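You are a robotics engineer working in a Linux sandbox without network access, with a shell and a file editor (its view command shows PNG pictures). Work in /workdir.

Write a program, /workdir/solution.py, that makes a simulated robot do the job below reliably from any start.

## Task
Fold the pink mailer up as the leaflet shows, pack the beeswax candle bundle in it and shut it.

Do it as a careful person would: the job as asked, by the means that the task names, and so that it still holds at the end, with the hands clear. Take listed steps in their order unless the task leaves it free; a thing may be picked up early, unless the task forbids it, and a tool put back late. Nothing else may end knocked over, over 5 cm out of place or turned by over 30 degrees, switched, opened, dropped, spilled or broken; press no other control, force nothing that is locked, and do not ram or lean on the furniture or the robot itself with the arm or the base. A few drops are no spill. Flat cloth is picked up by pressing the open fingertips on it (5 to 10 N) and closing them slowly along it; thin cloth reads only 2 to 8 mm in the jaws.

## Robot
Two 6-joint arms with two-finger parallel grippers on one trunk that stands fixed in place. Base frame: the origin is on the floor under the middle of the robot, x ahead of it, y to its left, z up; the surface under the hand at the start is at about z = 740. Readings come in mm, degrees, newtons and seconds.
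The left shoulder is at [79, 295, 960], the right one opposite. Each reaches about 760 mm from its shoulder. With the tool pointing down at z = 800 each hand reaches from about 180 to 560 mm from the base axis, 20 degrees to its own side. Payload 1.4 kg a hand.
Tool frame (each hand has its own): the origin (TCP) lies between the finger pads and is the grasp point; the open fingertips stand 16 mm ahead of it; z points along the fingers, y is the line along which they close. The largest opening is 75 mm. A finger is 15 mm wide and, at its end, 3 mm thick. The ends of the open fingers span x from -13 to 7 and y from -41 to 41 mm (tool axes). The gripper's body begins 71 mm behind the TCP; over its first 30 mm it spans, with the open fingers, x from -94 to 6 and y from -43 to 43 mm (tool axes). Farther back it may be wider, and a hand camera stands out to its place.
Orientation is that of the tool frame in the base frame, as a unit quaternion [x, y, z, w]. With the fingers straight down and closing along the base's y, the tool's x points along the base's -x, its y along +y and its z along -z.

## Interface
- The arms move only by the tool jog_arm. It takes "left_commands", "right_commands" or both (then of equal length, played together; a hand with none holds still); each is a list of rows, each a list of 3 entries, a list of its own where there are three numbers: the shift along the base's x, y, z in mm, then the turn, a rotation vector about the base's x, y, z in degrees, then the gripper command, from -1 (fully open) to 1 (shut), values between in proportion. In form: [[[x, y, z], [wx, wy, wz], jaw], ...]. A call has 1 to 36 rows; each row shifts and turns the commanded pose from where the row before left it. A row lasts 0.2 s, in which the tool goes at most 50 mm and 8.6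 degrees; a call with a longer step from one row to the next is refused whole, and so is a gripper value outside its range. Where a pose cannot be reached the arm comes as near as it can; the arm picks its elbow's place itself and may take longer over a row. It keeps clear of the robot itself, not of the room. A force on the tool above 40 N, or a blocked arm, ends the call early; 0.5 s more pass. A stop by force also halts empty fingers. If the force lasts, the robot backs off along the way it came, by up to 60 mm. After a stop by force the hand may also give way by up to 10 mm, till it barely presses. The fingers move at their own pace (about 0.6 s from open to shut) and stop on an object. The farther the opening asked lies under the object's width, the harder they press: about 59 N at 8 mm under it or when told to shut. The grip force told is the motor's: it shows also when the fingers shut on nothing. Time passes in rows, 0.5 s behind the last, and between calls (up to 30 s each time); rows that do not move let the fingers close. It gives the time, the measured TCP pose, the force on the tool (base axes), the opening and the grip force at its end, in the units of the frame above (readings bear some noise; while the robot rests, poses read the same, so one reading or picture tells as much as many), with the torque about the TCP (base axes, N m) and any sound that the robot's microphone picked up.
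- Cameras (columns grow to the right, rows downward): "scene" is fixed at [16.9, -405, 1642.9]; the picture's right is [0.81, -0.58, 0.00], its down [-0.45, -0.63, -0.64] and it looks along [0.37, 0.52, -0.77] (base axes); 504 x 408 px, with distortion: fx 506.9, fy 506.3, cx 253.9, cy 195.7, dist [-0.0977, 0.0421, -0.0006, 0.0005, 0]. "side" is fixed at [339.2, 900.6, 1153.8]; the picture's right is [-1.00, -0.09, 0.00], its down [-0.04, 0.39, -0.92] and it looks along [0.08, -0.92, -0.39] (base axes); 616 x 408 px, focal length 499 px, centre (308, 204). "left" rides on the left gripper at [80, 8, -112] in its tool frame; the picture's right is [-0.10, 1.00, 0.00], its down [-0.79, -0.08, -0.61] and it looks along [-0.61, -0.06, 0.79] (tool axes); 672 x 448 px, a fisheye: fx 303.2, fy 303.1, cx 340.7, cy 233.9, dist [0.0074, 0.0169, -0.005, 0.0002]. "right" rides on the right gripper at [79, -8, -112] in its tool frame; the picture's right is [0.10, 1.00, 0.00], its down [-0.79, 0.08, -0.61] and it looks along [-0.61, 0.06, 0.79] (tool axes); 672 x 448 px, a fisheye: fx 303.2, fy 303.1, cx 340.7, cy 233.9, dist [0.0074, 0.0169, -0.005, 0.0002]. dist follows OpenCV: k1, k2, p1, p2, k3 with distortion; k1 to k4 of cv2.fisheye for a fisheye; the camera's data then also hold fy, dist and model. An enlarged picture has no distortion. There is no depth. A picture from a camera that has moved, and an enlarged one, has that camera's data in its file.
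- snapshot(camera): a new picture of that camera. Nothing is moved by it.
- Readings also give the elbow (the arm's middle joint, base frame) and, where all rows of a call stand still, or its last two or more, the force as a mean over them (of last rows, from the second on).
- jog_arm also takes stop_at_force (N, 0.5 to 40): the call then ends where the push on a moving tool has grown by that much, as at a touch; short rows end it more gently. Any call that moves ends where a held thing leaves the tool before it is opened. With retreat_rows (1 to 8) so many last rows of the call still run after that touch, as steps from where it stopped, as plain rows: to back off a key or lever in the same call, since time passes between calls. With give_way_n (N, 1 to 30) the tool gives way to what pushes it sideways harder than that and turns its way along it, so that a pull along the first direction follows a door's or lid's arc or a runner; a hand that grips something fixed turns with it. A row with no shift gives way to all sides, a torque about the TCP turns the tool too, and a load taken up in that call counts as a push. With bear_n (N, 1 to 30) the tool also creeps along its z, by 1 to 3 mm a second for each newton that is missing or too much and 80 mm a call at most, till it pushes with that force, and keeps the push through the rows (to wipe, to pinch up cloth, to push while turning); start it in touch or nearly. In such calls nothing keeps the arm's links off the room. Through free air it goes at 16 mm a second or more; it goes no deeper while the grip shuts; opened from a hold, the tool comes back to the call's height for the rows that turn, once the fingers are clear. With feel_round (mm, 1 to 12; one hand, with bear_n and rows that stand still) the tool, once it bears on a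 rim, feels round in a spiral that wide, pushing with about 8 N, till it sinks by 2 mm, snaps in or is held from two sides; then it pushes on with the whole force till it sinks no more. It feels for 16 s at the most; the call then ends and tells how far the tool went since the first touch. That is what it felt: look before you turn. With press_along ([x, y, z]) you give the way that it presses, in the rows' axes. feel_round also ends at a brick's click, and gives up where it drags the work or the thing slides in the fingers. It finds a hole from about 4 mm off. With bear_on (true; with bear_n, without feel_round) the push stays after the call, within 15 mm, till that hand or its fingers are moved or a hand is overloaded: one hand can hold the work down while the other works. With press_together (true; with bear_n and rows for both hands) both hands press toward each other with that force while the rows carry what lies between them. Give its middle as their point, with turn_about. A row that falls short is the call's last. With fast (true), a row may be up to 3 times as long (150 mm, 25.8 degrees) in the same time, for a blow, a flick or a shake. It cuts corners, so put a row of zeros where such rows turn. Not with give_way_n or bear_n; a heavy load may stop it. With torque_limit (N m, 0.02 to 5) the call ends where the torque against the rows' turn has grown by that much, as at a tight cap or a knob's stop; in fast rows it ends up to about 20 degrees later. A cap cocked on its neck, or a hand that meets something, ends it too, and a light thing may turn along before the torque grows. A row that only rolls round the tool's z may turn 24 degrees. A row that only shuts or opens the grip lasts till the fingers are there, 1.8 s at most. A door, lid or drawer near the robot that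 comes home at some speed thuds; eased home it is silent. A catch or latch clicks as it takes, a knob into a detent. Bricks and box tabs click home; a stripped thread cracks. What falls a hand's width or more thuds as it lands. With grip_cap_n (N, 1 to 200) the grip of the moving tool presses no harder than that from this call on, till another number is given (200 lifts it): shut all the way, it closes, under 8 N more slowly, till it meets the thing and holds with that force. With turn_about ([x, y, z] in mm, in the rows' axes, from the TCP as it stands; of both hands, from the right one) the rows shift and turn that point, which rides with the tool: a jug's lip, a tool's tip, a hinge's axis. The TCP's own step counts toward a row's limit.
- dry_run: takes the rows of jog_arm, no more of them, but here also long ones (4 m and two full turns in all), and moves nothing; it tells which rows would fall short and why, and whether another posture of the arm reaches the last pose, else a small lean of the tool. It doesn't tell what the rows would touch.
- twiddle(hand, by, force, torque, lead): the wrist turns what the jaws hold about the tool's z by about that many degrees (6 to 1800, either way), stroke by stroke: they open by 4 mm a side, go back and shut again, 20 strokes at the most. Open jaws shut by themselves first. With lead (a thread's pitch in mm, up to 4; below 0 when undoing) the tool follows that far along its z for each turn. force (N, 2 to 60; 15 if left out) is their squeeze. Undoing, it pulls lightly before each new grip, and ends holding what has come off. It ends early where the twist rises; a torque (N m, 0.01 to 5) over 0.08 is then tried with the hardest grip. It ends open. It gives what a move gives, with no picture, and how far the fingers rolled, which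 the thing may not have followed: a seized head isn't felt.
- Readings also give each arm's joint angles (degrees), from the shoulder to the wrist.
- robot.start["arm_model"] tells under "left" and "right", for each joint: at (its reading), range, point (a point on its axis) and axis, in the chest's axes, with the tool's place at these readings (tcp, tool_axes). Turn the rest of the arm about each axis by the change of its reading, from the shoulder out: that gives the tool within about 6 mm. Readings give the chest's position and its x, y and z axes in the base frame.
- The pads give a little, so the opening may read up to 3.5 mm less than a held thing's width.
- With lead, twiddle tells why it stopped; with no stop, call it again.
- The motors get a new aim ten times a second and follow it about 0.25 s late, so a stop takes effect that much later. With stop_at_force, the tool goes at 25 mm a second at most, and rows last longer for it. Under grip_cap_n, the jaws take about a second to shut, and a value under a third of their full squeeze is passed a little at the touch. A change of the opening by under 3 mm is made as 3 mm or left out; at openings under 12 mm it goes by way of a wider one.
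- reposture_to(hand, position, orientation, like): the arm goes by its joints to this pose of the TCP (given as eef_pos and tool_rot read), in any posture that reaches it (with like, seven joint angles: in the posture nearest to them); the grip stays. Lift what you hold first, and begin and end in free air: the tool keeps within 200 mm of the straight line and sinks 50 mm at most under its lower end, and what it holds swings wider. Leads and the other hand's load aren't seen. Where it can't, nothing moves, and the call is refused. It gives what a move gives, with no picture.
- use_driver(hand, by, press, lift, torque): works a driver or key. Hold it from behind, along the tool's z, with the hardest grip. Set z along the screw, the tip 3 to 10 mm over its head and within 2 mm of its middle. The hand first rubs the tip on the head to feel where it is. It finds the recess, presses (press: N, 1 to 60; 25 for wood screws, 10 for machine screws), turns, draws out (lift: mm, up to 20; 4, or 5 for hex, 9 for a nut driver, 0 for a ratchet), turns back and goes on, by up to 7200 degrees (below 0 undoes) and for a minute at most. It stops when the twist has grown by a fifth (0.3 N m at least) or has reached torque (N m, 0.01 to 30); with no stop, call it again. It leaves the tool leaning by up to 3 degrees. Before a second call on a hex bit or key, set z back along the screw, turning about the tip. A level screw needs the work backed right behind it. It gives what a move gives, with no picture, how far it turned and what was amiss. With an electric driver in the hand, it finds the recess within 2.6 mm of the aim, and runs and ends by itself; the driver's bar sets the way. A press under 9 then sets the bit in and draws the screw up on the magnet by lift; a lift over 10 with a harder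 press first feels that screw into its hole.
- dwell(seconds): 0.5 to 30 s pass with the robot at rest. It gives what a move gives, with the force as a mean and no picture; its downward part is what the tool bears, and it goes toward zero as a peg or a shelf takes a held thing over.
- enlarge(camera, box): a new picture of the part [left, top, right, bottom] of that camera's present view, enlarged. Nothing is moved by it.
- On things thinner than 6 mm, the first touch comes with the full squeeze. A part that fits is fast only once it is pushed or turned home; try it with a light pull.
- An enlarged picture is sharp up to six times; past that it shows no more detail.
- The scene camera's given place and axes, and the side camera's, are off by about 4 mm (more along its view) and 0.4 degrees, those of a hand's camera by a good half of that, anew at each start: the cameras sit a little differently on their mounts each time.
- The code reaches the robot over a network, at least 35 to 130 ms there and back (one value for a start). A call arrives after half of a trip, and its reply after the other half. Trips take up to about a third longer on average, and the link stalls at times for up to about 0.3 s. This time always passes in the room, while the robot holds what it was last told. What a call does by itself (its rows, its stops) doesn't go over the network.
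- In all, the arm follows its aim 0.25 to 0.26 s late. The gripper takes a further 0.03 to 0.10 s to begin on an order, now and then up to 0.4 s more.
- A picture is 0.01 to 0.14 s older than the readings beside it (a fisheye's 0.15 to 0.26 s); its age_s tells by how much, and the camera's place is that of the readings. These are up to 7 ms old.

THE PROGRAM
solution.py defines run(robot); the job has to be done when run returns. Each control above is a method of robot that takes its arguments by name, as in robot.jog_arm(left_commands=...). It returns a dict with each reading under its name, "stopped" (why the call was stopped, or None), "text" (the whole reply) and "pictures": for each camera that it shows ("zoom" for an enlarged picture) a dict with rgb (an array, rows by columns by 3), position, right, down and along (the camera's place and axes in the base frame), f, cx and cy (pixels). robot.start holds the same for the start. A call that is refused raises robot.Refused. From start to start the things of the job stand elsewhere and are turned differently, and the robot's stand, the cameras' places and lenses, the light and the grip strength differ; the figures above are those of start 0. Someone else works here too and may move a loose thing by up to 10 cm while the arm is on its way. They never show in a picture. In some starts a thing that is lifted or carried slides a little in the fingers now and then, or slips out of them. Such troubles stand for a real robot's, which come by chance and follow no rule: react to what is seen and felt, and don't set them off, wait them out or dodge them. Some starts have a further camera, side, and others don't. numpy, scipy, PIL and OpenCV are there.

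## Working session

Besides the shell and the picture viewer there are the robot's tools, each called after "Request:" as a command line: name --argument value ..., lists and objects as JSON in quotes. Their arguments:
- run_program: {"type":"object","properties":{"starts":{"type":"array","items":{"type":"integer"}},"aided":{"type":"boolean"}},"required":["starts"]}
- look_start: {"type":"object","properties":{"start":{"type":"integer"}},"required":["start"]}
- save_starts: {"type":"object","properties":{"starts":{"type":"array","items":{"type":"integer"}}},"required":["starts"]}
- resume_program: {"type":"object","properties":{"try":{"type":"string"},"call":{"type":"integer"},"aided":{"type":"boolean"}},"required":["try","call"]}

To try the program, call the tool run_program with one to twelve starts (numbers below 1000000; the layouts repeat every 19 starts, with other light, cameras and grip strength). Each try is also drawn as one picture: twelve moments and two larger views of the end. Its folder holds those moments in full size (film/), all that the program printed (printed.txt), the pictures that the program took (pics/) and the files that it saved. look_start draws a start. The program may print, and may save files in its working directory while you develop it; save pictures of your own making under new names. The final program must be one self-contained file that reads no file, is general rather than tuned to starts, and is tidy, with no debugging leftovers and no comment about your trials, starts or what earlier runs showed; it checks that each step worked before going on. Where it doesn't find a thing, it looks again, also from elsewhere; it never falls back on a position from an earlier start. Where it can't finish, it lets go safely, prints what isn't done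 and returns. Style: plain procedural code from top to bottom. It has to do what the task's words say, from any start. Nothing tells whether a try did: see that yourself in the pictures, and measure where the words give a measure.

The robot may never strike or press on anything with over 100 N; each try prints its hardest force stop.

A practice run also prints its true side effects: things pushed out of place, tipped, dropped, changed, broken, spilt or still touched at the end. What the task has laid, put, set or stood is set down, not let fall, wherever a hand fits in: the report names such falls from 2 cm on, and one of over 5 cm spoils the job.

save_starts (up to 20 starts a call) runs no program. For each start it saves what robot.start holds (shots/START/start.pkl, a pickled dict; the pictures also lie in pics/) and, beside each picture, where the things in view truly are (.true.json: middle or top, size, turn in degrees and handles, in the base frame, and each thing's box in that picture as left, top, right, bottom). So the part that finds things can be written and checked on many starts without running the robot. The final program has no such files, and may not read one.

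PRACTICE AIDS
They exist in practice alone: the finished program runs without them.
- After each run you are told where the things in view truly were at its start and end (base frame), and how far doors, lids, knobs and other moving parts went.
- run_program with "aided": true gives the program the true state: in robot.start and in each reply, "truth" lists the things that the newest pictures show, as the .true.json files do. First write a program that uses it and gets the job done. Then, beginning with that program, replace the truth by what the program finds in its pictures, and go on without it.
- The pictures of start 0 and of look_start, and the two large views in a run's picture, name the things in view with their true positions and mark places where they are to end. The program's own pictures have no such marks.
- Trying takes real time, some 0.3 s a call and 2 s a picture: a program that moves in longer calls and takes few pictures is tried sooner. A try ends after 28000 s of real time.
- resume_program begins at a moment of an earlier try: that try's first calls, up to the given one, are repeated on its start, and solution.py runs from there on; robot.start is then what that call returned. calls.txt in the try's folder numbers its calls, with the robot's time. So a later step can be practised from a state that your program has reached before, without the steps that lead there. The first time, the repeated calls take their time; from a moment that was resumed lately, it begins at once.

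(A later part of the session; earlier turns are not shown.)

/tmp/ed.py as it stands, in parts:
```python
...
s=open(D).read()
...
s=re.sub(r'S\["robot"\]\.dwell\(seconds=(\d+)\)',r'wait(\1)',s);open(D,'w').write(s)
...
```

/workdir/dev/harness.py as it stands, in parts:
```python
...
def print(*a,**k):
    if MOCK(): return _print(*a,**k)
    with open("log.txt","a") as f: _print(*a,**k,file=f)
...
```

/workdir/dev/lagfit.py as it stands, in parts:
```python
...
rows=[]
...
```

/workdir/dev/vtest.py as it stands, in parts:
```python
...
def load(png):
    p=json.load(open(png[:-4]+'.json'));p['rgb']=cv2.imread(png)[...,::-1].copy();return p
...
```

View /workdir/m.png

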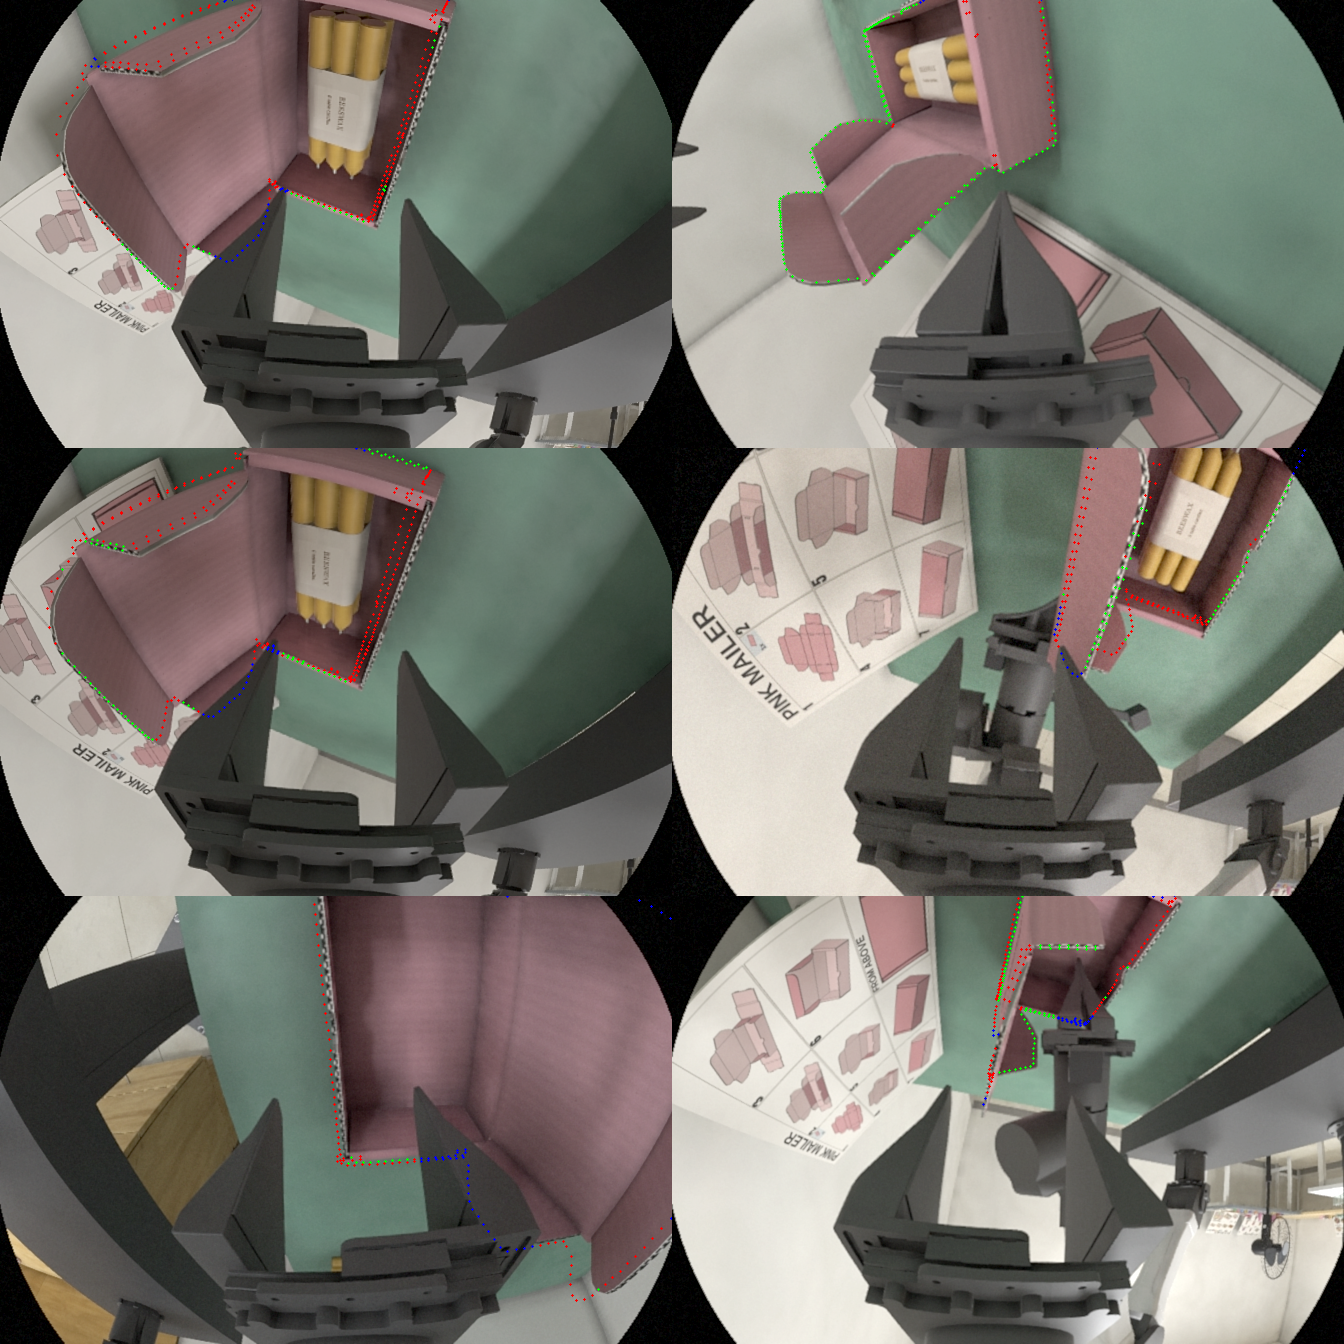

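```bash
cd /workdir && sed -n '/== cal2/,/== raise_back2/p' runs/095_start14/log.txt | cut -c1-170 | grep -v '^e\[' | head -24; echo ...; sed -n '/== side2/,/== fold_lid/p' runs/095_start14/log.txt | cut -c1-200 
```

```text
== cal2 call 140
w16.6,g14 3g14 7g13 11g12 14g10 18g14 22g11 26g9 10g0 a10 e[ 5.6 11.1 -5.9] r[ 2.1 -2.5 -0.3] F[-1 -3 14] w36.7 g0
[275] pinched: fr=10 rbe=14 | box [-8  3  2] -0
w16.9,g14 12g14 16g12 20g10 25g10 28g10 30g10 32g9 34g10 38g11 40g11 42g10 45g11 48g11 51g11 54g10 56g10 a57 e[ 6.9 3.5 -7.7] r[ 2.7 -2.7 1.1] F[-0 -4 16] w46.2 g10
[311] pinched: rt=-0 fr=28 rbe=14 | box [-8  5  2] -0
[334] overfolded: fr=148/28 rfe=-27/0 lfe=-27/0
[342] end: rt=0/-3 rbe=16 rfe=-12 lfe=-12 | box [-8  5  2] -0
== raise_front call 197
w16.9,g14 3g13 7g12 11g11 16g9 20g14 24g12 28g15 32g9 37g10 37g7 34g16 36g16 39g16 42g16 45g15 48g15 51g14 54g14 a54 e[-2.8 0.8 -5.7] r[-0.2 0.5 0.6] F[-1 9 17] w40.5 g14
[383] pinched: rt=0/-3 rbe=16 rfe=-12? lfe=-12? tu=26/31 | box [-4  0  2] 0
hold e[-5.5 -3.2 -3.4] r[-1.1 0.5 0.3] F[-2 -4 18] w0.0 g41
[408] lid: rt=0 rbe=16 rfe=-12 lfe=-12? ba=41/-0 lid=4/0 tu=44/27 | box [-6  2  1] -0
hold e[-0.1 -3.7 -1.5] r[-0.7 0.3 -0.7] F[-3 -5 13] w0.0 g41
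[440] back: rt=1/-3 rbe=-12/15 rfe=-12 lfe=-12 ba=141/42 lid=16/2 lbe=-10/-1 tu=-59/47 | box [ 0 -6  2] 1 tilt 1
6 e[ 3.2 -8.2 0.9] r[-1.6 -0.5 0.4] F[-4 6 2] w3.1 g12
folding the back: the left hand cannot reach [341. 121. 976.]
[444] trouble: rt=1/-3 rbe=4/15 rfe=-12 lfe=-12 ba=82/42 lid=7/2 tu=-12/47 | box [-5 10  2] 0
SEE FAILED 40 left [143.  82.]
  see 41 l fr 87/96(2) ba 82/52(1) lid 7/37(2) tu -12/38(4) lt 0/-9(9) li 0/-10(9) rw 1/35(1) ro -0/-7(6)
  see 42 r ba 82/52(1) lid 7/36(1) tu -12/11(2) lw 0/15(4) lt 0/-10(9) li 0/-12(9) rw 1/33(1)
SEE FAILED 43 left [42. 23.]
SEE FAILED 44 left [62. 19.]
  see 45 s lt 0/-10(14) rw 1/7(3)
  see 46 l lt 0/-10(14)
...
== side2 call 846
hold e[-1.2 -2.2 1.9] r[-0.6 -0 -0.2] F[ 5 -5 18] w0.0 g42
[1572] left wing: lid=11/7 lw=10/1
e[0.9 1.8 1.3] r[ 0.1 -0.1 -0.3] F[-2 7 -2] w0.0 g41 [ 0.2  0.1  0.4 -1.5  0.6  0.3]
[1576] left wing: lid=13/7 lw=34/1
e[-5.2 11.2 2.8] r[2 0.8 1.3] F[-6 8 0] w0.0 g41 [ 1.5  0.6  1.   2.5 -1.7 -0.2]
[1580] left wing: lid=2/7 lw=25/1
e[-5.4 2.5 -1 ] r[0.2 0.2 1.2] F[-2 -3 -0] w0.0 g41 [-0.1 -0.2  0.1  1.1  1.2 -0.3]
[1584] left wing: lid=1/7 lw=-3/1
e[-4  3.5 -1.2] r[0 0.7 0.8] F[-2 -5 0] w0.0 g41 [ 0.7  0.3  0.3  2.3 -1.8 -0.7]
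which [44. 76. 94. 96.]
[1605] left wing: lid=7 lw=38/16
e[ 2.1 -1.4 -0 ] r[-0.4 -0.4 -0.3] F[-2 5 -1] w0.0 g41 [-0.3 -0.2  0.2 -2.2  1.4  0.3]
[1609] left wing: lid=11/7 lw=58/16
e[-3.8 7.8 4.4] r[1.2 0.1 1 ] F[-4 6 -2] w0.0 g41 [ 0.4  0.8  0.4  0.4  0.6 -0.2]
[1613] left wing: lid=13/7 lw=51/16
e[-14.5 16.2 -1.5] r[2.1 1.4 3.6] F[-11  2  3] w0.0 g42 [ 2.1  1.4  0.9  4.1 -6.9 -0.6]
[1617] left wing: lid=14/7 lw=54/16
e[-19  12.6 -3.1] r[0.5 1.9 3.7] F[-13 -2  5] w0.0 g41 [ 2.1  1.4  1.3  4.2 -6.9 -1. ]
which [ 54.  88. 111. 111.]
[1638] left wing: lid=8 lw=52/26
e[ 2.2 -1.1 0.3] r[-0.2 -0.5 -0.3] F[-2 6 -2] w0.0 g42 [-0.1 -0.2  0.9 -1.9  1.1  0.2]
[1642] left wing: lid=8? lw=86/26
e[-1.8 1.6 -1.6] r[0.3 0.6 0.5] F[-3 4 -2] w0.0 g41 [ 0.3 -0.1  0.8 -0.3  0.5  0.1]
[1646] left wing: lid=3/10 lw=123/26
e[-1.6 1.4 -2.4] r[0.4 0.4 0.3] F[-3 -6 1] w0.0 g41 [ 0.3  0.3  0.4  1.   0.3 -0.1]
[1650] left wing: lid=1/10 lw=148/26
e[-2.6 0.1 -0.9] r[-0.2 0.3 0.5] F[-3 -6 1] w0.0 g42 [ 0.8  0.3  0.4  0.4 -1.3 -0.2]
which [137.  95.  83.  74.]
hold e[-3.9 -0.5 2.3] r[-0.6 0.6 0.7] F[-4 -3 19] w0.0 g42
[1692] right wing: rw=12/2 lid=4?
e[-0.1 3.8 -0.1] r[ 0.6 -0.2 -0.2] F[ 2 7 -1] w0.0 g42 [-0.  -0.8  1.3 -1.2 -0.2  0.1]
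[1696] right wing: rw=87/2 lid=4?
e[ -4.1 -10.3 -2 ] r[-1.8 0.8 1.3] F[ 1 4 -2] w0.0 g42 [-0.1 -0.4  0.8 -1.1  0.5  0.2]
[1700] right wing: rw=125/2 lid=3
e[-0.6 2.1 2 ] r[ 1  0.3 -0.3] F[ 4 -4 0] w0.0 g42 [ 0.1 -0.2  0.6 -0.2 -0.4 -0. ]
[1704] right wing: rw=150/2 lid=1/5
e[ 3.4 -1.3 -3.3] r[-0.7 -0.7 -0.6] F[ 3 -4 2] w0.0 g42 [ 0.5  0.1  0.5 -0.2 -1.8 -0.3]
which [154. 106.  86.  86.]
turning the mailer: something is in the way of the left hand
[1732] trouble: rbe=90/85 rfe=90/85 rw=68/88 lt=88/85 li=91/95 lid=19/4 tu=-22 lw=87? | box [-2 -2 30] -0 tilt 18
  see 142 l fr 90/78(1) rw 71/88(2)
  see 143 r rw 71/88(2)
  see 144 l rw 71/89(2)
hold e[-2.9 1.7 2.6] r[0 0.6 0.7] F[-3 -1 15] w0.0 g41
  see 145 r ba 90/81(1) lid 7/14(1)
[1768] gripped: rw=71 lid=6/14 tu=-9/-20 lw=87
e[-0.8 2.2 2.9] r[-0.1 0.6 -0.4] F[ 0 -5 -1] w2.0 g55
[1773] leant: rw=71 lid=0/14 tu=58/-20 lw=87
e[0 1.2 0.5] r[-0.6 0.4 -0.3] F[ 1 -2 3] w2.0 g55
[1777] back: rbe=90?/85 rfe=89/85 rw=71 ba=84/81 lt=88/85 li=91/95 lid=-41/14 tu=94/-20 lw=87 | box [ 3 15  1] 1
e[-1.2 4.9 10.7] r[1.9 0.7 0.4] F[ 3 -9 3] w2.0 g55
  !! 1786.0 ["right hand out of reach, approached as far as the arm can: row 1 (row 1: the arm can't take that pose from this posture; short by 0.0 mm and 3.0 degrees)"]
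folding the tuck: a move ended early: out of reach
[1786] trouble: rbe=90?/85 rfe=89/85 rw=71 ba=89/81 lt=88/85 li=91/95 lid=-22/14 tu=48/-20 lw=87 | box [ 3 15  1] 1
  see 146 l lid -21/2(2) tu 48/-20(30)
[1813] end: rt=84/89 rbe=90/85 rfe=90/85 rw=71 ba=89?/80 li=91/95 lid=-21?/-7 tu=48?/42 lw=87 | box [-2  0  1] -0
== fold_lid_flaps call 1014
```

```bash
cd /workdir && for s in 0 2 9 17; do echo "-- $s"; sed -n '/== fold_ears/,/== side1/p' runs/095_start$s/log.txt | grep -E 'lift|over|up:|top:|deep|squeezed|dragged|seated|which|heard|locking|limit|leant| 15:|squared' | cut -c1-130 | sed -E 's/ (lo|lt|li|lfe|lbe)=[-0-9?\/]+//g' | awk '/dragged/{n++; if(n%3) next} {print}' | head -42; done
```

```text
-- 0
[732] squared: ba=92/82 lid=6/11 rbe=84 rw=6/11
[744] squared: ba=93/81 lid=6/12 rbe=84 rw=7/13
[756] squared: ba=93/80 lid=6/13 rbe=84 rw=7/14
[766] squared: ba=93/81 lid=6/12 rbe=84 rw=6
[779] squared: ba=93/80 lid=6/13 rbe=84 rw=7/13
[801] lift: rt=14?/-4 ri=13?/2
[824] lift: ro=67/2 rt=22/0 ri=9/3
[842] over: ba=84 fr=88 ro=85/32 rbe=89/84 rfe=89 rt=79/6 ri=12/3
[862] up: ba=87/83 fr=87 ro=86/32 rbe=101/84 rfe=89 rt=95/6 ri=8/3
[870] deep: ba=87/83 fr=87 ro=90/32 rbe=90/84 rfe=90 rt=91/6 ri=68/3
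[881] squeezed: ro=90/32 rt=69/6 ri=111/3
[885] dragged: ro=90/32 rt=69/6 ri=110/3
which [149.  84.  68.]
[892] seated: ba=86 fr=87 ro=90 rbe=90/76 rfe=90 rt=70/81 ri=109/101
[902] 15: ro=90 rt=70/81 ri=108/101
[922] top: ba=86 fr=87 ro=88 rbe=89/76 rfe=89/84 rt=82 ri=72/105
[930] deep: ba=86 fr=82/89 ro=89 rbe=89/76 rfe=90/84 rt=77/83 ri=83/105
[935] squeezed: ro=90/87 rt=68/83 ri=112/105
[939] dragged: ro=90/87 rt=69/83 ri=110/105
which [84. -8.  1.]
[947] seated: ba=86 fr=83 ro=90 rbe=90/76 rfe=90/77 rt=70/82 ri=109/100
[957] 15: ro=90 rt=70/82 ri=108/100
[967] squared: fr=84 lid=5 rfe=90/84
[988] top: ba=86 fr=84 ro=88 rbe=89/76 rfe=89/84 rt=78/81 ri=76/107
[993] deep: ba=86 fr=82/85 ro=88 rbe=89/76 rfe=89/84 rt=74/81 ri=88/107
[998] squeezed: ro=90 rt=67/81 ri=113/107
[1002] dragged: ro=90 rt=69/81 ri=110
which [61.  4.  4.]
[1010] seated: ba=86 fr=82 ro=90/86 rbe=90/75 rfe=90/76 rt=70/89 ri=109/99
[1022] 15: ro=90/86 rt=70/89 ri=108/99
[1048] top: ba=86 fr=83 ro=88 rbe=89/76 rfe=89/82 rt=86 ri=74/100
[1053] deep: ba=85 fr=82 ro=88 rbe=89/76 rfe=89/82 rt=74/88 ri=86/100
  !! 1058.3 ['stopped in row 2 (left hand): the force on the tool passed its limit at 40 N (the readings are from after the stop);
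[1063] squeezed: ro=90/87 rt=69/88 ri=111/100
[1067] dragged: ro=90/87 rt=69/88 ri=109/100
which [65.  1.  0.]
[1075] seated: ba=85 fr=82 ro=90/87 rbe=90/76 rfe=90/77 rt=70/88 ri=108/94
[1086] 15: ro=90/87 rt=70/88 ri=108/94
[1099] squared: fr=83 lid=5 rfe=90/84
[1121] top: ba=85 fr=84 ro=87 rbe=89/76 rfe=89/84 rt=78/82 ri=74/106
[1127] deep: ba=85 fr=81/85 ro=88 rbe=89/76 rfe=89/84 rt=72/82 ri=88/106
[1137] squeezed: ro=90 rt=68/82 ri=112/106
-- 2
[743] squared: rw=7 ba=92/80 rbe=86 lid=5/13 lw=1
[753] squared: rw=9/13 ba=92/79 rbe=86 lid=5/15 lw=1
[764] squared: rw=7 ba=92/80 rbe=86 lid=5/14 lw=1
[774] squared: rw=9/14 ba=92/78 rbe=86 lid=5/15 lw=1
[784] squared: rw=7/4 ba=92/79 rbe=86 lid=5/14 lw=1
[794] squared: rw=7/4 ba=92/80 rbe=86 lid=5/14 lw=1
[805] squared: rw=10/14 ba=92/76 rbe=86 lid=5/18 lw=1
[815] squared: rw=8/4 ba=92/78 rbe=86 lid=6/16 lw=1
[838] lift: ro=64/1 ri=10/5 rt=32/-3
[856] over: fr=87 ba=87 rbe=89/86 ro=87/31 rfe=89/86 ri=12/7 rt=75/7
[873] up: fr=87 ba=90/84 rbe=132/86 ro=85/31 rfe=89 ri=6 rt=95/7
[878] deep: fr=87 ba=87/84 rbe=90/86 ro=90/31 rfe=90/86 ri=59/7 rt=98/7
[888] squeezed: ro=90/31 ri=111/7 rt=69/7
[892] dragged: ro=90/31 ri=109/7 rt=69/7
which [146.  71.  71.]
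[899] seated: fr=86 ba=86 rbe=90/76 ro=90 rfe=90/75 ri=108/101 rt=70/81
[908] 15: ro=90 ri=108/101 rt=70/81
[921] squared: rw=5/2 ba=92/79 rbe=90/45 lid=5 lw=1
locking the right wall: something is in the way of the right hand
  !! 936.4 ['the left forearm leant on something, up to 6 N']
[1003] top: fr=86 ba=88 rbe=89/51 ro=87 rfe=89/79 ri=99/136 rt=51
[1008] deep: fr=82/86 ba=88 rbe=89/51 ro=88 rfe=89/79 ri=84/136 rt=75/51
[1015] squeezed: ro=90/87 ri=112/136 rt=68/51
[1019] dragged: ro=90/87 ri=110/136 rt=69/51
which [ 32. -29.  -3.]
[1026] seated: fr=82 ba=87 rbe=90 ro=90/86 rfe=90/76 ri=109/101 rt=70/80
[1035] 15: ro=90/86 ri=109/101 rt=70/80
[1045] squared: fr=84 lid=6 rfe=90/84 lw=1
[1062] top: fr=84 ba=87 rbe=89/79 ro=88 rfe=89/84 ri=73/108 rt=80
[1068] deep: fr=82/85 ba=87 rbe=90/79 ro=90 rfe=93/84 ri=85/108 rt=73/81
  !! 1072.1 ['stopped in row 2 (left hand): the force on the tool passed its limit at 40 N (the readings are from after the stop);
[1079] squeezed: ro=90 ri=112/108 rt=68/81
[1082] dragged: ro=90 ri=110 rt=69/81
which [ 59. -12.  -5.]
[1090] seated: fr=82 ba=86 rbe=90/76 ro=90/87 rfe=90/77 ri=109/100 rt=70/82
[1098] 15: ro=90/87 ri=109/100 rt=70/82
[1108] squared: fr=83 lid=6 rfe=90/84 lw=1
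[1125] top: fr=84 ba=86 rbe=89/76 ro=88 rfe=89/84 ri=75/108 rt=86/80
[1130] deep: fr=81/85 ba=86 rbe=89/76 ro=88 rfe=89/84 ri=87/108 rt=72/80
[1137] squeezed: ro=90 ri=112/108 rt=68/80
[1141] dragged: ro=90 ri=110 rt=69/80
which [64. -3.  1.]
-- 9
[710] squared: rw=10/18 ba=93/80 rbe=84 lid=4/11
[720] squared: rw=8 ba=92/81 rbe=84 lid=4/10
[730] squared: rw=7 ba=92/82 rbe=84 lid=4/8
[741] squared: rw=8/14 ba=92/81 rbe=84 lid=4/10
[751] squared: rw=9/17 ba=93/80 rbe=84 lid=4/12
[775] lift: ro=61/0 rt=36/-1 ri=10/4
[793] over: fr=86 ba=85 rbe=89/84 ro=86/30 rfe=89/86 rt=81/9 ri=11/6
[811] up: fr=87 ba=86/83 rbe=90/84 ro=90/30 rfe=90/86 rt=94/9 ri=6
[819] deep: fr=87 ba=86/83 rbe=89/84 ro=89/30 rfe=89/86 rt=82/9 ri=84/6
  !! 820.9 ['stopped in row 2 (left hand): the force on the tool passed its limit at 40 N (the readings are from after the stop); 
[828] squeezed: ro=90/30 rt=68/9 ri=112/6
[832] dragged: ro=90/30 rt=69/9 ri=110/6
which [143.  68.  67.]
[839] seated: fr=86 ba=86 rbe=90/78 ro=90 rfe=90/76 rt=70/81 ri=109/101
[848] 15: ro=90 rt=70/81 ri=108/101
[859] squared: rw=4 ba=92/80 rbe=90/78 lid=5
locking the right wall: something is in the way of the right hand
  !! 869.5 ['the left forearm leant on something, up to 5 N']
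  !! 873.3 ['the left forearm leant on something, up to 6 N']
[972] squared: rw=6/1 ba=92/87 rbe=90/25 lid=8 lw=1?/4
locking the right wall: something is in the way of the right hand
  !! 984.4 ['the left forearm leant on something, up to 6 N']
  !! 986.2 ['the left forearm leant on something, up to 5 N']
[1065] over: fr=86 ba=88 rbe=89/29 ro=90/94 rfe=89/84 rt=70/17 ri=105/49
locking the right wall: something is in the way of the right hand
[1124] top: fr=85 ba=85 rbe=89/30 ro=87/54 rfe=89/84 rt=73/31 ri=78/88
[1129] deep: fr=83/87 ba=85 rbe=89/30 ro=88/54 rfe=89/84 rt=77/31 ri=84/88
[1136] squeezed: ro=90/54 rt=68/31 ri=112/88
[1140] dragged: ro=90/54 rt=68/31 ri=110/88
which [70. 15. 21.]
[1148] seated: fr=83 ba=85 rbe=89/75 ro=90/86 rfe=89/75 rt=78/84 ri=101/97
  !! 1155.6 ['heard: click, click']
[1157] 15: ro=90/86 rt=85 ri=95
-- 17
[718] squared: ba=92/82 lid=6/9 rbe=83 rw=5
[730] squared: ba=92/81 lid=6/11 rbe=83 rw=6/12
[741] squared: ba=92/82 lid=6/10 rbe=83 rw=6
[752] squared: ba=92/80 lid=6/12 rbe=83 rw=6/13
[763] squared: lw=1 ba=92/81 lid=6/11 rbe=83 rw=6
[775] squared: lw=1 ba=92/80 lid=6/13 rbe=83 rw=7/14
[799] lift: ro=65/1 ri=10/3 rt=28/-4
[817] over: ba=83 fr=88 rbe=89/83 ro=88/32 rfe=89 ri=12/5 rt=72/6
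[836] up: ba=89/82 fr=88 rbe=129/83 ro=86/32 rfe=89 ri=6 rt=94/6
[844] deep: ba=86/82 fr=88 rbe=89/83 ro=89/32 rfe=89 ri=71/5 rt=89/6
[854] squeezed: ro=90/32 ri=111/5 rt=69/6
[858] dragged: ro=90/32 ri=110/5 rt=69/6
which [143.  79.  70.]
[865] seated: ba=86 fr=88 rbe=90/77 ro=90 rfe=90/76 ri=109/101 rt=70/80
[875] 15: ro=90 ri=109/101 rt=70/80
[891] squared: ba=91/80 lid=8 rbe=90/44 rw=4
locking the right wall: something is in the way of the right hand
  !! 908.2 ['the left forearm leant on something, up to 5 N']
[1004] top: ba=90 fr=86 rbe=90/85 ro=90 rfe=90/84 ri=107/126 rt=70/61
[1009] deep: ba=88/91 fr=82/88 rbe=90/85 ro=90 rfe=90/84 ri=107/126 rt=70/61
[1020] squeezed: ro=90 ri=112/126 rt=68/61
[1024] dragged: ro=90 ri=110/126 rt=68/61
which [ 32.  -9. -27.]
[1031] seated: ba=86 fr=82 rbe=90/76 ro=90 rfe=90/79 ri=109/96 rt=70/88
[1059] 15: ro=90 ri=108/96 rt=70/88
[1072] squared: lid=6 fr=82 rfe=90/84
[1083] squared: lid=6 fr=83 rfe=90/84
[1105] top: ba=86 fr=84 rbe=89/78 ro=88 rfe=89/84 ri=74/110 rt=79
[1111] deep: ba=86 fr=81 rbe=89/78 ro=89 rfe=89/84 ri=95/110 rt=73/78
[1115] squeezed: ro=90 ri=112 rt=68/78
[1119] dragged: ro=90 ri=110 rt=69/78
which [53.  4. -3.]
[1126] seated: ba=85 fr=82 rbe=90/76 ro=90 rfe=90/79 ri=108/99 rt=70/92
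[1156] 15: ro=90 ri=108/99 rt=70/92
[1169] squared: lid=6 fr=83 rfe=89/84
[1180] squared: lw=1/-6 lid=6 fr=83 rfe=89/84
[1203] top: ba=85 fr=84 rbe=89/77 ro=89 rfe=89/84 ri=75/113 rt=88/75
[1207] deep: ba=85 fr=81 rbe=89/77 ro=88 rfe=89/84 ri=88/113 rt=73
[1214] squeezed: ro=90 ri=111 rt=69/75
[1218] dragged: ro=90 ri=109/113 rt=69/75
which [54. -2.  1.]
[1226] seated: ba=85 fr=82 rbe=90/76 ro=90 rfe=90/78 ri=108/98 rt=70/91
```

```bash
cd /workdir && cat > dev/clk.py <<'E'
import sys,re,glob
for d in sorted(glob.glob(sys.argv[1]),key=lambda s:int(s.split('start')[1])):
    side='r';rows=[];cur=None;T=open(d+'/log.txt').read().split('\n')
    def g(l,k):
        m=re.search(r'\b'+k+r'=(-?\d+)',l);return m[1] if m else '-'
    for i,l in enumerate(T):
        if l.startswith('== side1'): side='l'
        m=re.match(r'\[(\d+)\] (\w+):',l)
        if m:
            t=m[2];ti=f"{g(l,side+'t')}/{g(l,side+'i')}"
            if t in('up','top'): cur=[side,m[1],t,ti];rows.append(cur)
            elif cur is None: continue
            elif t=='27': pass
            elif t=='deep': cur+=['dp',ti,f"f{g(l,'fr')}b{g(l,'ba')}"]
            elif t=='squeezed': cur+=['sq',ti]
            elif t=='dragged': cur+=[ti]
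            elif t=='seated': cur+=['st',ti,f"f{g(l,'fr')}b{g(l,'ba')}"]
            elif t in('6','15'): cur+=['p'+t,ti]
        elif 'heard' in l and cur: cur.append('CLICK'*l.count('click') if l.count('click')!=2 else 'CC')
    for r in rows: print(d.split('start')[1],*r)
E
python3 dev/clk.py 'runs/095_*'
```

```text
0 r 862 up 95/8 dp 91/68 f87b87 sq 69/111 69/109 69/110 69/110 st 70/109 f87b86 p6 70/108 p15 70/108
0 r 922 top 82/72 dp 77/83 f82b86 sq 68/112 69/109 69/109 69/110 st 70/109 f83b86 p6 70/108 p15 70/108
0 r 988 top 78/76 dp 74/88 f82b86 sq 67/113 69/109 69/110 69/110 st 70/109 f82b86 p6 70/108 p15 70/108
0 r 1048 top 86/74 dp 74/86 f82b85 sq 69/111 69/109 69/109 69/109 st 70/108 f82b85 p6 70/108 p15 70/108
0 r 1121 top 78/74 dp 72/88 f81b85 sq 68/112 69/109 69/109 69/109 st 70/108 f82b85 p6 70/108 p15 70/108
0 r 1194 top 81/72 dp 74/87 f81b85 sq 68/112 76/105 77/104 77/103 st 79/100 f83b84 CC p6 81/98 p15 85/96
0 l 1305 up 93/12 dp 95/65 f89b88 sq 68/112 69/109 69/109 69/110 st 70/109 f89b88 p6 70/109 p15 69/109
0 l 1354 top 62/89 dp 78/82 f88b88 sq 71/109 CC 81/100 81/100 81/100 st 81/98 f89b89 p6 81/98 p15 86/94
1 r 741 up 82/14 dp 79/80 f88b84 sq 69/111 69/110 69/110 69/110 st 53/64 f86b84
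1 r 799 top 74/79 dp 53/104 f86b78 sq 64/115 67/113 68/112 69/111 st 52/65 f86b82
1 r 856 top 61/79 dp 56/103 f86b79 sq 67/113 70/110 70/110 71/109 st 71/108 f86b82 p6 80/100 CC p15 84/97
1 l 966 up 94/12 dp 98/58 f89b88 CC sq 82/99 84/97 84/97 84/97 st 84/95 f89b89 p6 84/95 p15 87/92
2 r 873 up 95/6 dp 98/59 f87b87 sq 69/111 69/109 69/109 69/109 st 70/108 f86b86 p6 70/108 p15 70/108
2 r 1003 top 51/99 dp 75/84 f82b88 sq 68/112 69/110 69/110 69/110 st 70/109 f82b87 p6 70/109 p15 70/109
2 r 1062 top 80/73 dp 73/85 f82b87 sq 68/112 69/109 69/110 69/110 st 70/109 f82b86 p6 70/109 p15 70/109
2 r 1125 top 86/75 dp 72/87 f81b86 sq 68/112 69/109 69/109 69/110 st 78/101 f83b86 CC p6 81/98 p15 85/96
2 l 1229 up 96/5 dp 98/60 f88b88 sq 68/112 69/109 69/109 69/109 st 70/108 f88b88 p6 69/109 p15 69/109
2 l 1279 top 89/74 dp 76/83 f88b88 sq 72/108 69/109 69/109 69/109 st 70/108 f88b88 p6 70/108 p15 70/108
2 l 1333 top 87/74 dp 76/83 f88b88 sq 73/108 CC 80/100 80/100 80/100 st 80/98 f89b89 p6 82/98 p15 86/94
4 r 830 up 90/19 dp 85/79 f86b86 CC sq 80/100 81/99 81/99 81/99 st 82/98 f88b88 p6 82/97 p15 85/94
4 l 963 up 94/4 dp 92/68 f89b89 sq 68/112 70/111 70/110 70/110 CC st 80/99 f89b89 p6 82/98 p15 86/95
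7 r 794 up 96/13 dp 92/68 f88b86 sq 68/112 74/106 75/105 76/104 st 79/100 f87b85 CC p6 83/96 p15 85/96
7 l 929 up 95/5 dp 92/68 f88b88 sq 72/108 CC 82/99 82/99 82/99 st 82/97 f89b89 p6 82/97 p15 86/95
9 r 811 up 94/6 dp 82/84 f87b86 sq 68/112 69/110 69/110 69/110 st 70/109 f86b86 p6 70/109 p15 70/108
9 r 1124 top 73/78 dp 77/84 f83b85 sq 68/112 68/110 68/110 68/110 st 78/101 f83b85 CC p6 81/98 p15 85/95
9 l 1234 up 94/5 dp 99/58 f88b88 sq 72/108 CC 81/99 81/99 81/99 st 82/98 f89b89 p6 82/98 p15 87/94
13 r 740 up 94/5 dp 88/72 f87b87 sq 70/110 CC 83/98 83/98 83/98 st 83/96 f88b88 p6 83/96 p15 87/93
13 l 846 up 95/10 dp 77/93 f88b88 sq 68/112 71/109 72/109 72/108 CC st 80/99 f89b89 p6 82/99 p15 87/94
14 r 1345 up 91/9 dp 85/80 f88b85 sq 70/110 CC 80/101 80/101 80/101 st 80/99 f88b88 p6 81/98 p15 84/96
14 l 1459 up 93/5 dp 88/70 f88b88 sq 68/112 69/108 69/108 69/109 st 70/108 f88b88 p6 70/108 p15 70/108
14 l 1510 top 90/72 dp 77/86 f87b88 sq 73/108 CC 82/99 82/99 82/99 st 82/97 f89b89 p6 83/97 p15 89/92
15 r 653 up 97/5 dp 96/64 f87b87 sq 69/111 76/104 78/102 79/102 st 80/100 f86b86 CC p6 82/98 p15 85/96
15 l 786 up 96/6 dp 87/73 f88b88 sq 68/112 76/104 78/103 79/102 CC st 80/99 f89b89 p6 84/96 p15 90/90
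17 r 836 up 94/6 dp 89/71 f88b86 sq 69/111 69/109 69/110 69/110 st 70/109 f88b86 p6 70/109 p15 70/109
17 r 1004 top 70/107 dp 70/107 f82b88 sq 68/112 68/110 68/110 68/110 st 70/109 f82b86 p6 70/109 p15 70/108
17 r 1105 top 79/74 dp 73/95 f81b86 sq 68/112 69/109 69/110 69/110 st 70/108 f82b85 p6 70/108 p15 70/108
17 r 1203 top 88/75 dp 73/88 f81b85 sq 69/111 69/109 69/109 69/109 st 70/108 f82b85 p6 70/108 p15 70/108
17 r 1279 top 76/77 dp 73/88 f81b84 sq 68/112 75/105 76/104 77/103 st 79/100 f83b84 CC p6 81/98 p15 85/96
17 l 1441 up 94/10 dp 89/73 f89b89 sq 68/112 69/109 69/109 69/109 st 70/108 f89b89 p6 70/108 p15 69/109
17 l 1495 top 70/108 dp 77/84 f87b89 sq 69/111 72/108 72/108 72/108 CC st 80/99 f89b89 p6 82/98 p15 87/93
```

```bash
cd /workdir && for s in 2 15 0; do echo "-- $s"; sed -n '/== fold_ears/,/== side2/p' runs/095_start$s/log.txt | grep -A1 -E 'squeezed|dragged' | grep -v '^--' | paste - - | sed -E 's/(lo|ro|rt|ri|lt|li)=([0-9]+)\/[-0-9]+/\1=\2/g; s/ (lo|ro)=[0-9?]+//g' | cut -c1-170 | head -$([ $s = 2 ] && echo 28 || echo 8); done
```

```text
-- 2
[888] squeezed: lt=0 ri=111 rt=69	e[ 1.9 -0.7 0.5] r[-0.3 -0.1 -0 ] F[-3 3 -0] w9.0 g26 e[0.9 4.2 1.6] r[1 0 0] F[-1 -0 18] w0.0 g25
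[889] dragged: lt=0 ri=109 rt=69	e[ 2.4 -1.6 -1.8] r[-0.3 -0.4 0.2] F[ 0 -2 6] w13.7 g5
[890] dragged: lt=0 ri=109 rt=69	e[ 2.6 -2 -2.5] r[-0.4 -0.6 0.1] F[-1 -2 9] w13.7 g5
[892] dragged: lt=0 ri=109 rt=69	e[ 3.4 -2.9 -3.8] r[-0.6 -0.8 0.1] F[-2 -1 12] w13.7 g4
[1015] squeezed: ri=112 rt=68	e[ 5.6 -9.9 -1.8] r[-2.1 -1.4 0.1] F[-3 0 3] w8.6 g32 e[-1.8 -0.4 1.7] r[-0  0.5 0.2] F[-4 -4 21] w0.0 g39
[1016] dragged: ri=110 rt=69	e[ 5.7 -7.8 -3.7] r[-1.7 -1.2 0.3] F[-1 -4 6] w13.7 g4
[1018] dragged: ri=110 rt=69	e[ 6.3 -8.1 -4.2] r[-1.9 -1.4 0.3] F[-1 -4 10] w13.7 g5
[1019] dragged: ri=110 rt=69	e[ 6.6 -8.4 -4.8] r[-1.9 -1.5 0.3] F[-3 -1 12] w13.7 g5
[1079] squeezed: ri=112 rt=68	e[ 3.6 -3.2 -0.8] r[-0.8 -1 -0.1] F[-2 1 -2] w8.6 g35 e[-1  1.3 0.8] r[0.4 0.3 0.3] F[-6 -4 19] w0.0 g1
[1080] dragged: ri=109 rt=69	e[ 3.7 -4 -2.9] r[-0.8 -0.9 0.2] F[-1 -3 5] w13.7 g4
[1081] dragged: ri=110 rt=69	e[ 4 -4.3 -3.4] r[-0.7 -1.1 0.2] F[-1 -2 9] w13.7 g4
[1082] dragged: ri=110 rt=69	e[ 4.2 -4.5 -3.9] r[-0.8 -1.1 0.2] F[-3 -0 11] w13.7 g4
[1137] squeezed: ri=112 rt=68	e[ 3.3 -7.5 -1.4] r[-1.7 -1  0.2] F[-4 1 -1] w9.0 g26 e[0.4 2.2 1.2] r[0.5 0.3 0 ] F[-1 -0 18] w0.0 g0
[1139] dragged: ri=109 rt=69	e[ 3.5 -5 -2.5] r[-0.7 -0.7 0.5] F[-0 -3 6] w13.7 g4
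[1140] dragged: ri=109 rt=69	e[ 3.8 -5.5 -3.3] r[-0.9 -1.1 0.5] F[-1 -2 9] w13.7 g5
[1141] dragged: ri=110 rt=69	e[ 3.7 -5.8 -4.1] r[-1.2 -1.2 0.5] F[-2 -2 13] w13.7 g4
[1243] squeezed: lt=68 li=112 ri=96 rt=84	e[-1.6 2.2 -0.1] r[0.1 0.2 0.5] F[ 3 3 -2] w8.6 g29 e[0.9 0.8 2 ] r[ 0.1 -0.1 -0.3] F[ 6 -4 20] w0.0 g39
[1244] dragged: lt=69 li=109 ri=96 rt=84	e[-2.6 2.4 -1.5] r[0.3 0.5 0.2] F[ 0 -1 6] w13.7 g5
[1245] dragged: lt=69 li=109 ri=96 rt=84	e[-3.1 2.3 -2 ] r[0.3 0.6 0.2] F[ 2 -1 9] w13.7 g5
[1246] dragged: lt=69 li=109 ri=95 rt=84	e[-2.8 1.5 -2.4] r[0.1 0.8 0.1] F[-0 0 13] w13.7 g4
[1296] squeezed: lt=72 li=108 ri=95 rt=84	e[-2.5 -5.9 -2.2] r[-1.3 0.6 0.1] F[3 2 0] w9.0 g26 e[0.2 0.4 0.9] r[ 0.2 -0.1 -0.3] F[ 3 -3 18] w0.0 g38
[1298] dragged: lt=69 li=109 ri=95 rt=84	e[-3.8 -3.9 -3.5] r[-0.9 0.7 -0.1] F[ 0 -3 5] w13.7 g4
[1299] dragged: lt=69 li=109 ri=95 rt=84	e[-3.9 -3.8 -3.4] r[-1.1 1.1 0.1] F[-1 -2 9] w14.0 g6
[1300] dragged: lt=69 li=109 ri=95 rt=84	e[-4.1 -4.6 -4 ] r[-1.2 1.3 0 ] F[ 1 -1 13] w14.0 g6
[1343] squeezed: lt=73 li=108 ri=95 rt=84	e[-2.2 -5.7 -2.2] r[-1.5 0.7 -0 ] F[ 3 1 -2] w9.0 g26 e[-0.5 1  1.2] r[ 0.6 -0.3 -0 ] F[ 2 -1 17] w0.0 g39
[1344] dragged: lt=80 li=100 ri=95 rt=84	e[-3.9 -4.2 -3 ] r[-1  0.9 -0.4] F[ 0 -3 6] w13.3 g1
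[1346] dragged: lt=80 li=100 ri=95 rt=84	e[-4.4 -4.3 -3.6] r[-1  1.1 -0.4] F[ 1 -3 10] w13.3 g2
[1347] dragged: lt=80 li=100 ri=95 rt=84	e[-4.6 -5.2 -4.4] r[-1.1 1.4 -0.4] F[ 1 -2 14] w13.3 g2
-- 15
[670] squeezed: rt=69 ri=111	e[ 1.7 0.2 -0 ] r[ 0.2 -0.1 -0.1] F[-2 5 0] w8.6 g40 e[-0.6 2.1 1.1] r[0.8 0.3 0 ] F[-4 1 18] w0.0 g40
[671] dragged: rt=76 ri=104	e[ 4.1 -1.2 -0.9] r[-0.3 -0.7 0.1] F[-1 -2 4] w13.0 g2
[672] dragged: rt=78 ri=102	e[ 3.7 -1.4 -1.2] r[-0.3 -0.8 0.1] F[-2 -1 8] w13.2 g3
[673] dragged: rt=79 ri=102	e[ 4 -1.7 -1.8] r[-0.4 -0.9 0.1] F[-2 -0 13] w13.0 g2
[801] squeezed: rt=84 ri=95 li=112 lt=68	e[-1.9 1.1 -0.1] r[0.2 0.3 0.3] F[3 3 0] w8.6 g38 e[0.9 0.1 2.9] r[-0.3 0 -0.5] F[ 4 -2 20] w0.0 g44
[802] dragged: rt=84 ri=95 li=104 lt=76	e[-4.4 -0.8 -2.4] r[0.2 1.5 0.1] F[ 1 -1 5] w13.2 g3
[804] dragged: rt=84 ri=95 li=103 lt=78	e[-4.8 -0.9 -3.2] r[-0.1 1.9 0.1] F[ 2 -1 8] w13.2 g4
[805] dragged: rt=84 ri=95 li=102 lt=79	e[-4.7 -1.8 -4.2] r[-0.4 2.1 0 ] F[ 1 -1 11] w13.4 g4
-- 0
[881] squeezed: lt=-0/-5 rt=69 ri=111	e[ 0.3 -1.6 -0.3] r[-0.5 0.1 -0.3] F[-2 3 0] w8.7 g34 e[1 3.5 2.3] r[ 1.1 -0 -0.4] F[-2 -2 17] w0.0 g46
[882] dragged: lt=-0/-5 rt=69 ri=109	e[ 1.5 -1.1 -1.7] r[-0.5 -0.5 0.1] F[-2 -2 5] w13.3 g5
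[884] dragged: lt=-0/-5 rt=69 ri=110	e[ 2 -0.8 -1.8] r[-0.3 -0.9 0 ] F[-2 -2 9] w13.3 g5
[885] dragged: lt=-0/-5 rt=69 ri=110	e[ 2.2 -1.1 -2.4] r[-0.4 -0.9 0 ] F[-4 -0 12] w13.3 g5
[935] squeezed: lt=-0/-5 rt=68 ri=112	e[ 1.7 -11.3 -2.2] r[-2.3 -0.8 0.3] F[-2 1 -1] w8.7 g33 e[0.6 4.2 1.8] r[ 1.1 -0  0.1] F[-2 -1 18] w0.0 g45
[937] dragged: lt=-0/-5 rt=69 ri=109	e[ 2.2 -7.2 -3 ] r[-1.3 -1  0.3] F[-0 -3 6] w13.3 g4
[938] dragged: lt=-0/-5 rt=69 ri=109	e[ 2.8 -6.9 -3.1] r[-1.3 -1.2 0.2] F[-2 -1 10] w13.6 g5
[939] dragged: lt=-0/-5 rt=69 ri=110	e[ 3.6 -8 -4.3] r[-1.6 -1.7 0.3] F[-0 -4 15] w13.6 g6
```

```bash
cd /workdir && ls runs/095_start9 | grep -v see_ | head -30; ls runs/095_start9/pics | head -3; ls runs/095_start9/film; grep -nE ' (86[0-9]|87[0-5])(\.[0-9])? ?s' runs/095_start9/calls.txt | cut -c1-250 | head -12; head -3 runs/095_start9/calls.txt | cut -c1-300; sed -n '/^\[848\]/,/^\[972\]/p' runs/095_start9/log.txt | cut -c1-220; echo; sed -n '/^\[75/,/^\[799\]/p' runs/095_start1/log.txt | cut -c1-220
```

```text
calls.txt
ck_bring_blank.pkl
ck_cal2.pkl
ck_calibrate.pkl
ck_clear_bundle.pkl
ck_close_mailer.pkl
ck_ears1.pkl
ck_find_mailer.pkl
ck_fold_ears.pkl
ck_fold_lid_flaps.pkl
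ck_pack_bundle.pkl
ck_raise_back.pkl
ck_raise_back2.pkl
ck_raise_front.pkl
ck_side1.pkl
ck_side2.pkl
ck_turn_mailer.pkl
film
film.png
log.txt
ph_lid.png
pics
printed.txt
solution.py
000_left.json
000_left.png
000_right.json
00_0s.png
01_44s.png
02_107s.png
03_172s.png
04_267s.png
05_417s.png
06_643s.png
07_794s.png
08_991s.png
09_1224s.png
10_1539s.png
11_1690s.png
493:493 862.1 s jog_arm
494:494 862.2 s snapshot
495:495 868.1 s jog_arm
496:496 869.5 s jog_arm
497:497 873.3 s jog_arm
498:498 875.1 s jog_arm
1 3.0 s jog_arm
2 3.1 s snapshot
3 8.9 s jog_arm
[848] 15: ro=90 lt=0 rt=70/81 ri=108/101
e[ 3 -6.5 -0.7] r[-1.7 -0.1 -0.1] F[ 2 -2 21] w0.0 g43
  see 85 r rfe 90/77(1)
[859] squared: rw=4 ba=92/80 rbe=90/78 lid=5 lbe=82
e[1.8 5.2 1.1] r[ 0.5 0.4 -0.3] F[ 1 6 -1] w0.0 g42
  see 86 r rfe 90/56(3)
locking the right wall: something is in the way of the right hand
[868] trouble: rw=-3/7 ba=92/88 rbe=90/80 lid=17/7 tu=-12? rfe=90?/56 lbe=82 rt=70/83 ri=108/104 | box [-4  2  1] -1
  !! 869.5 ['the left forearm leant on something, up to 5 N']
  !! 873.3 ['the left forearm leant on something, up to 6 N']
  see 87 l fr 86/67(1) lbe 82/91(2) rbe 90/49(5) rw -1/9(2) ro 90/8(2) rt 70/57(22)
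SEE FAILED 88 right [85. 48.]
  see 89 r lfe 85/43(13) lbe 82/92(12) rfe 90/52(2) rbe 90/30(2) rt 70/56(36) ri 108/79(25)
  see 90 l fr 86/76(2) ba 92/84(1) lid 5/15(2) lfe 85/42(13) lbe 82/91(12) rbe 90/29(2) ri 108/73(25)
e[-5.2 0.1 -1 ] r[ 0  0.6 -0 ] F[ 2 2 -1] w2.2 g55
[937] carried: fr=85/76 ba=92/84 rbe=90/29 lid=5/15 tu=-12 ro=90/94 lfe=85/42 lbe=82/91 lt=0? rt=70/73 ri=108/73 | box [-2 20  6] 13 tilt 3
e[-3.8 0.4 0.8] r[ 0.3 0.2 -0.4] F[-3 -4 1] w2.2 g55
  see 91 l ba 92/83(1) lid 5/13(2) lfe 85/42(13) lbe 82/91(12) rbe 90/29(3) rt 70/60(27) ri 108/79(23)
  see 92 l lfe 85/16(3) rt 70/44(7)
hold e[-4.8 -1.7 2.7] r[-0.2 0.3 0.4] F[-5 -6 20] w0.0 g43
  see 93 r lfe 85/15(3) rt 70/49(6)
[972] squared: rw=6/1 ba=92/87 rbe=90/25 lid=8 lbe=82 lw=1?/4

[757] squeezed: ro=90/28 rt=69/5 ri=111/7
e[ 2  0.6 -0.4] r[-0 -0.3 -0.3] F[-2 3 0] w8.6 g43 e[0.5 0.2 1.3] r[ 0.4 -0 -0.3] F[-3 -2 18] w0.0 g45
[758] dragged: ro=90/28 rt=69/5 ri=110/7
e[ 2.5 0.5 -1.2] r[ 0.3 -0.5 -0 ] F[-1 -2 5] w13.1 g4
[759] dragged: ro=90/28 rt=69/5 ri=110/7
e[ 2.9 0.5 -1.5] r[ 0.1 -0.8 -0.1] F[-1 -1 9] w13.1 g4
[761] dragged: ro=90/28 rt=69/5 ri=110/7
e[ 3.1 0.2 -2.1] r[ 0 -0.8 -0.2] F[-2 -0 13] w13.4 g4
which [ 90. 142.  89.]
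[768] seated: rbe=85 lfe=87 ro=52 rt=53 lbe=83 ri=64 ba=84 fr=86 rfe=88
[779] squared: rbe=86 rw=29/23 lbe=83 ba=90/78 lid=6
e[1.5 6.7 1.5] r[ 1.2 0.2 -0.6] F[ 1 6 -0] w0.0 g44
  !! 786.4 ['the left forearm leant on something, up to 4 N']
[799] top: rbe=89/86 lfe=87 ro=87/50 rt=74/54 lbe=83 ri=79/63 ba=84/88 fr=86 rfe=89
```

```bash
cd /workdir && python3 - <<'E'
import json
for s in range(19):
    T=json.load(open(f'shots/{s}/pics/000_scene.true.json'))['things']
    o=[t for t in T if 'mailer' not in t['name'] and 'bundle' not in t['name']]
    print(s,[{k:v for k,v in t.items() if k not in('box',)} for t in o])
E
```

```text
0 []
1 []
2 []
3 []
4 []
5 []
6 []
7 []
8 []
9 []
10 []
11 []
12 []
13 []
14 []
15 []
16 []
17 []
18 []
```

```bash
cd /workdir && ls runs/095_start2/pics | tail -12; python3 - <<'E'
import cv2,glob
f=sorted(glob.glob('/workdir/runs/095_start2/film/*.png'));print(f)
import numpy as np
ims=[cv2.imread(x) for x in f[-3:]];print([i.shape for i in ims]);cv2.imwrite('/workdir/m.png',np.hstack(ims))
E
```

```text
934_right.json
934_right.png
935_scene.json
935_scene.png
936_right.json
936_right.png
939_left.json
939_left.png
943_right.json
943_right.png
987_zoom.json
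987_zoom.png
['/workdir/runs/095_start2/film/00_0s.png', '/workdir/runs/095_start2/film/01_46s.png', '/workdir/runs/095_start2/film/02_95s.png', '/workdir/runs/095_start2/film/03_158s.png', '/workdir/runs/095_start2/film/04_260s.png', '/workdir/runs/095_start2/film/05_400s.png', '/workdir/runs/095_start2/film/06_624s.png', '/workdir/runs/095_start2/film/07_771s.png', '/workdir/runs/095_start2/film/08_956s.png', '/workdir/runs/095_start2/film/09_1181s.png', '/workdir/runs/095_start2/film/10_1455s.png', '/workdir/runs/095_start2/film/11_1676s.png']
[(400, 640, 3), (400, 640, 3), (400, 640, 3)]
```

```bash
cd /workdir && python3 - <<'E'
import json,glob,cv2,numpy as np
for s in range(19):
    o={}
    for f in glob.glob(f'shots/{s}/pics/*.true.json'):
        for t in json.load(open(f))['things']:
            if 'mailer' not in t['name'] and 'bundle' not in t['name']: o[t['name']]={k:v for k,v in t.items() if k not in('box','name')}
    print(s,o)
a=cv2.imread('runs/095_start2/pics/935_scene.png');b=cv2.imread('runs/095_start2/pics/939_left.png');c=cv2.imread('runs/095_start2/pics/943_right.png')
a=cv2.copyMakeBorder(a,0,448-a.shape[0],0,0,0)
cv2.imwrite('m.png',(255*(np.hstack([a,b,c])/255.)**.7).astype('u1'))
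E
```

```text
0 {}
1 {}
2 {}
3 {}
4 {}
5 {}
6 {}
7 {}
8 {}
9 {}
10 {}
11 {}
12 {}
13 {}
14 {}
15 {}
16 {}
17 {}
18 {}
```

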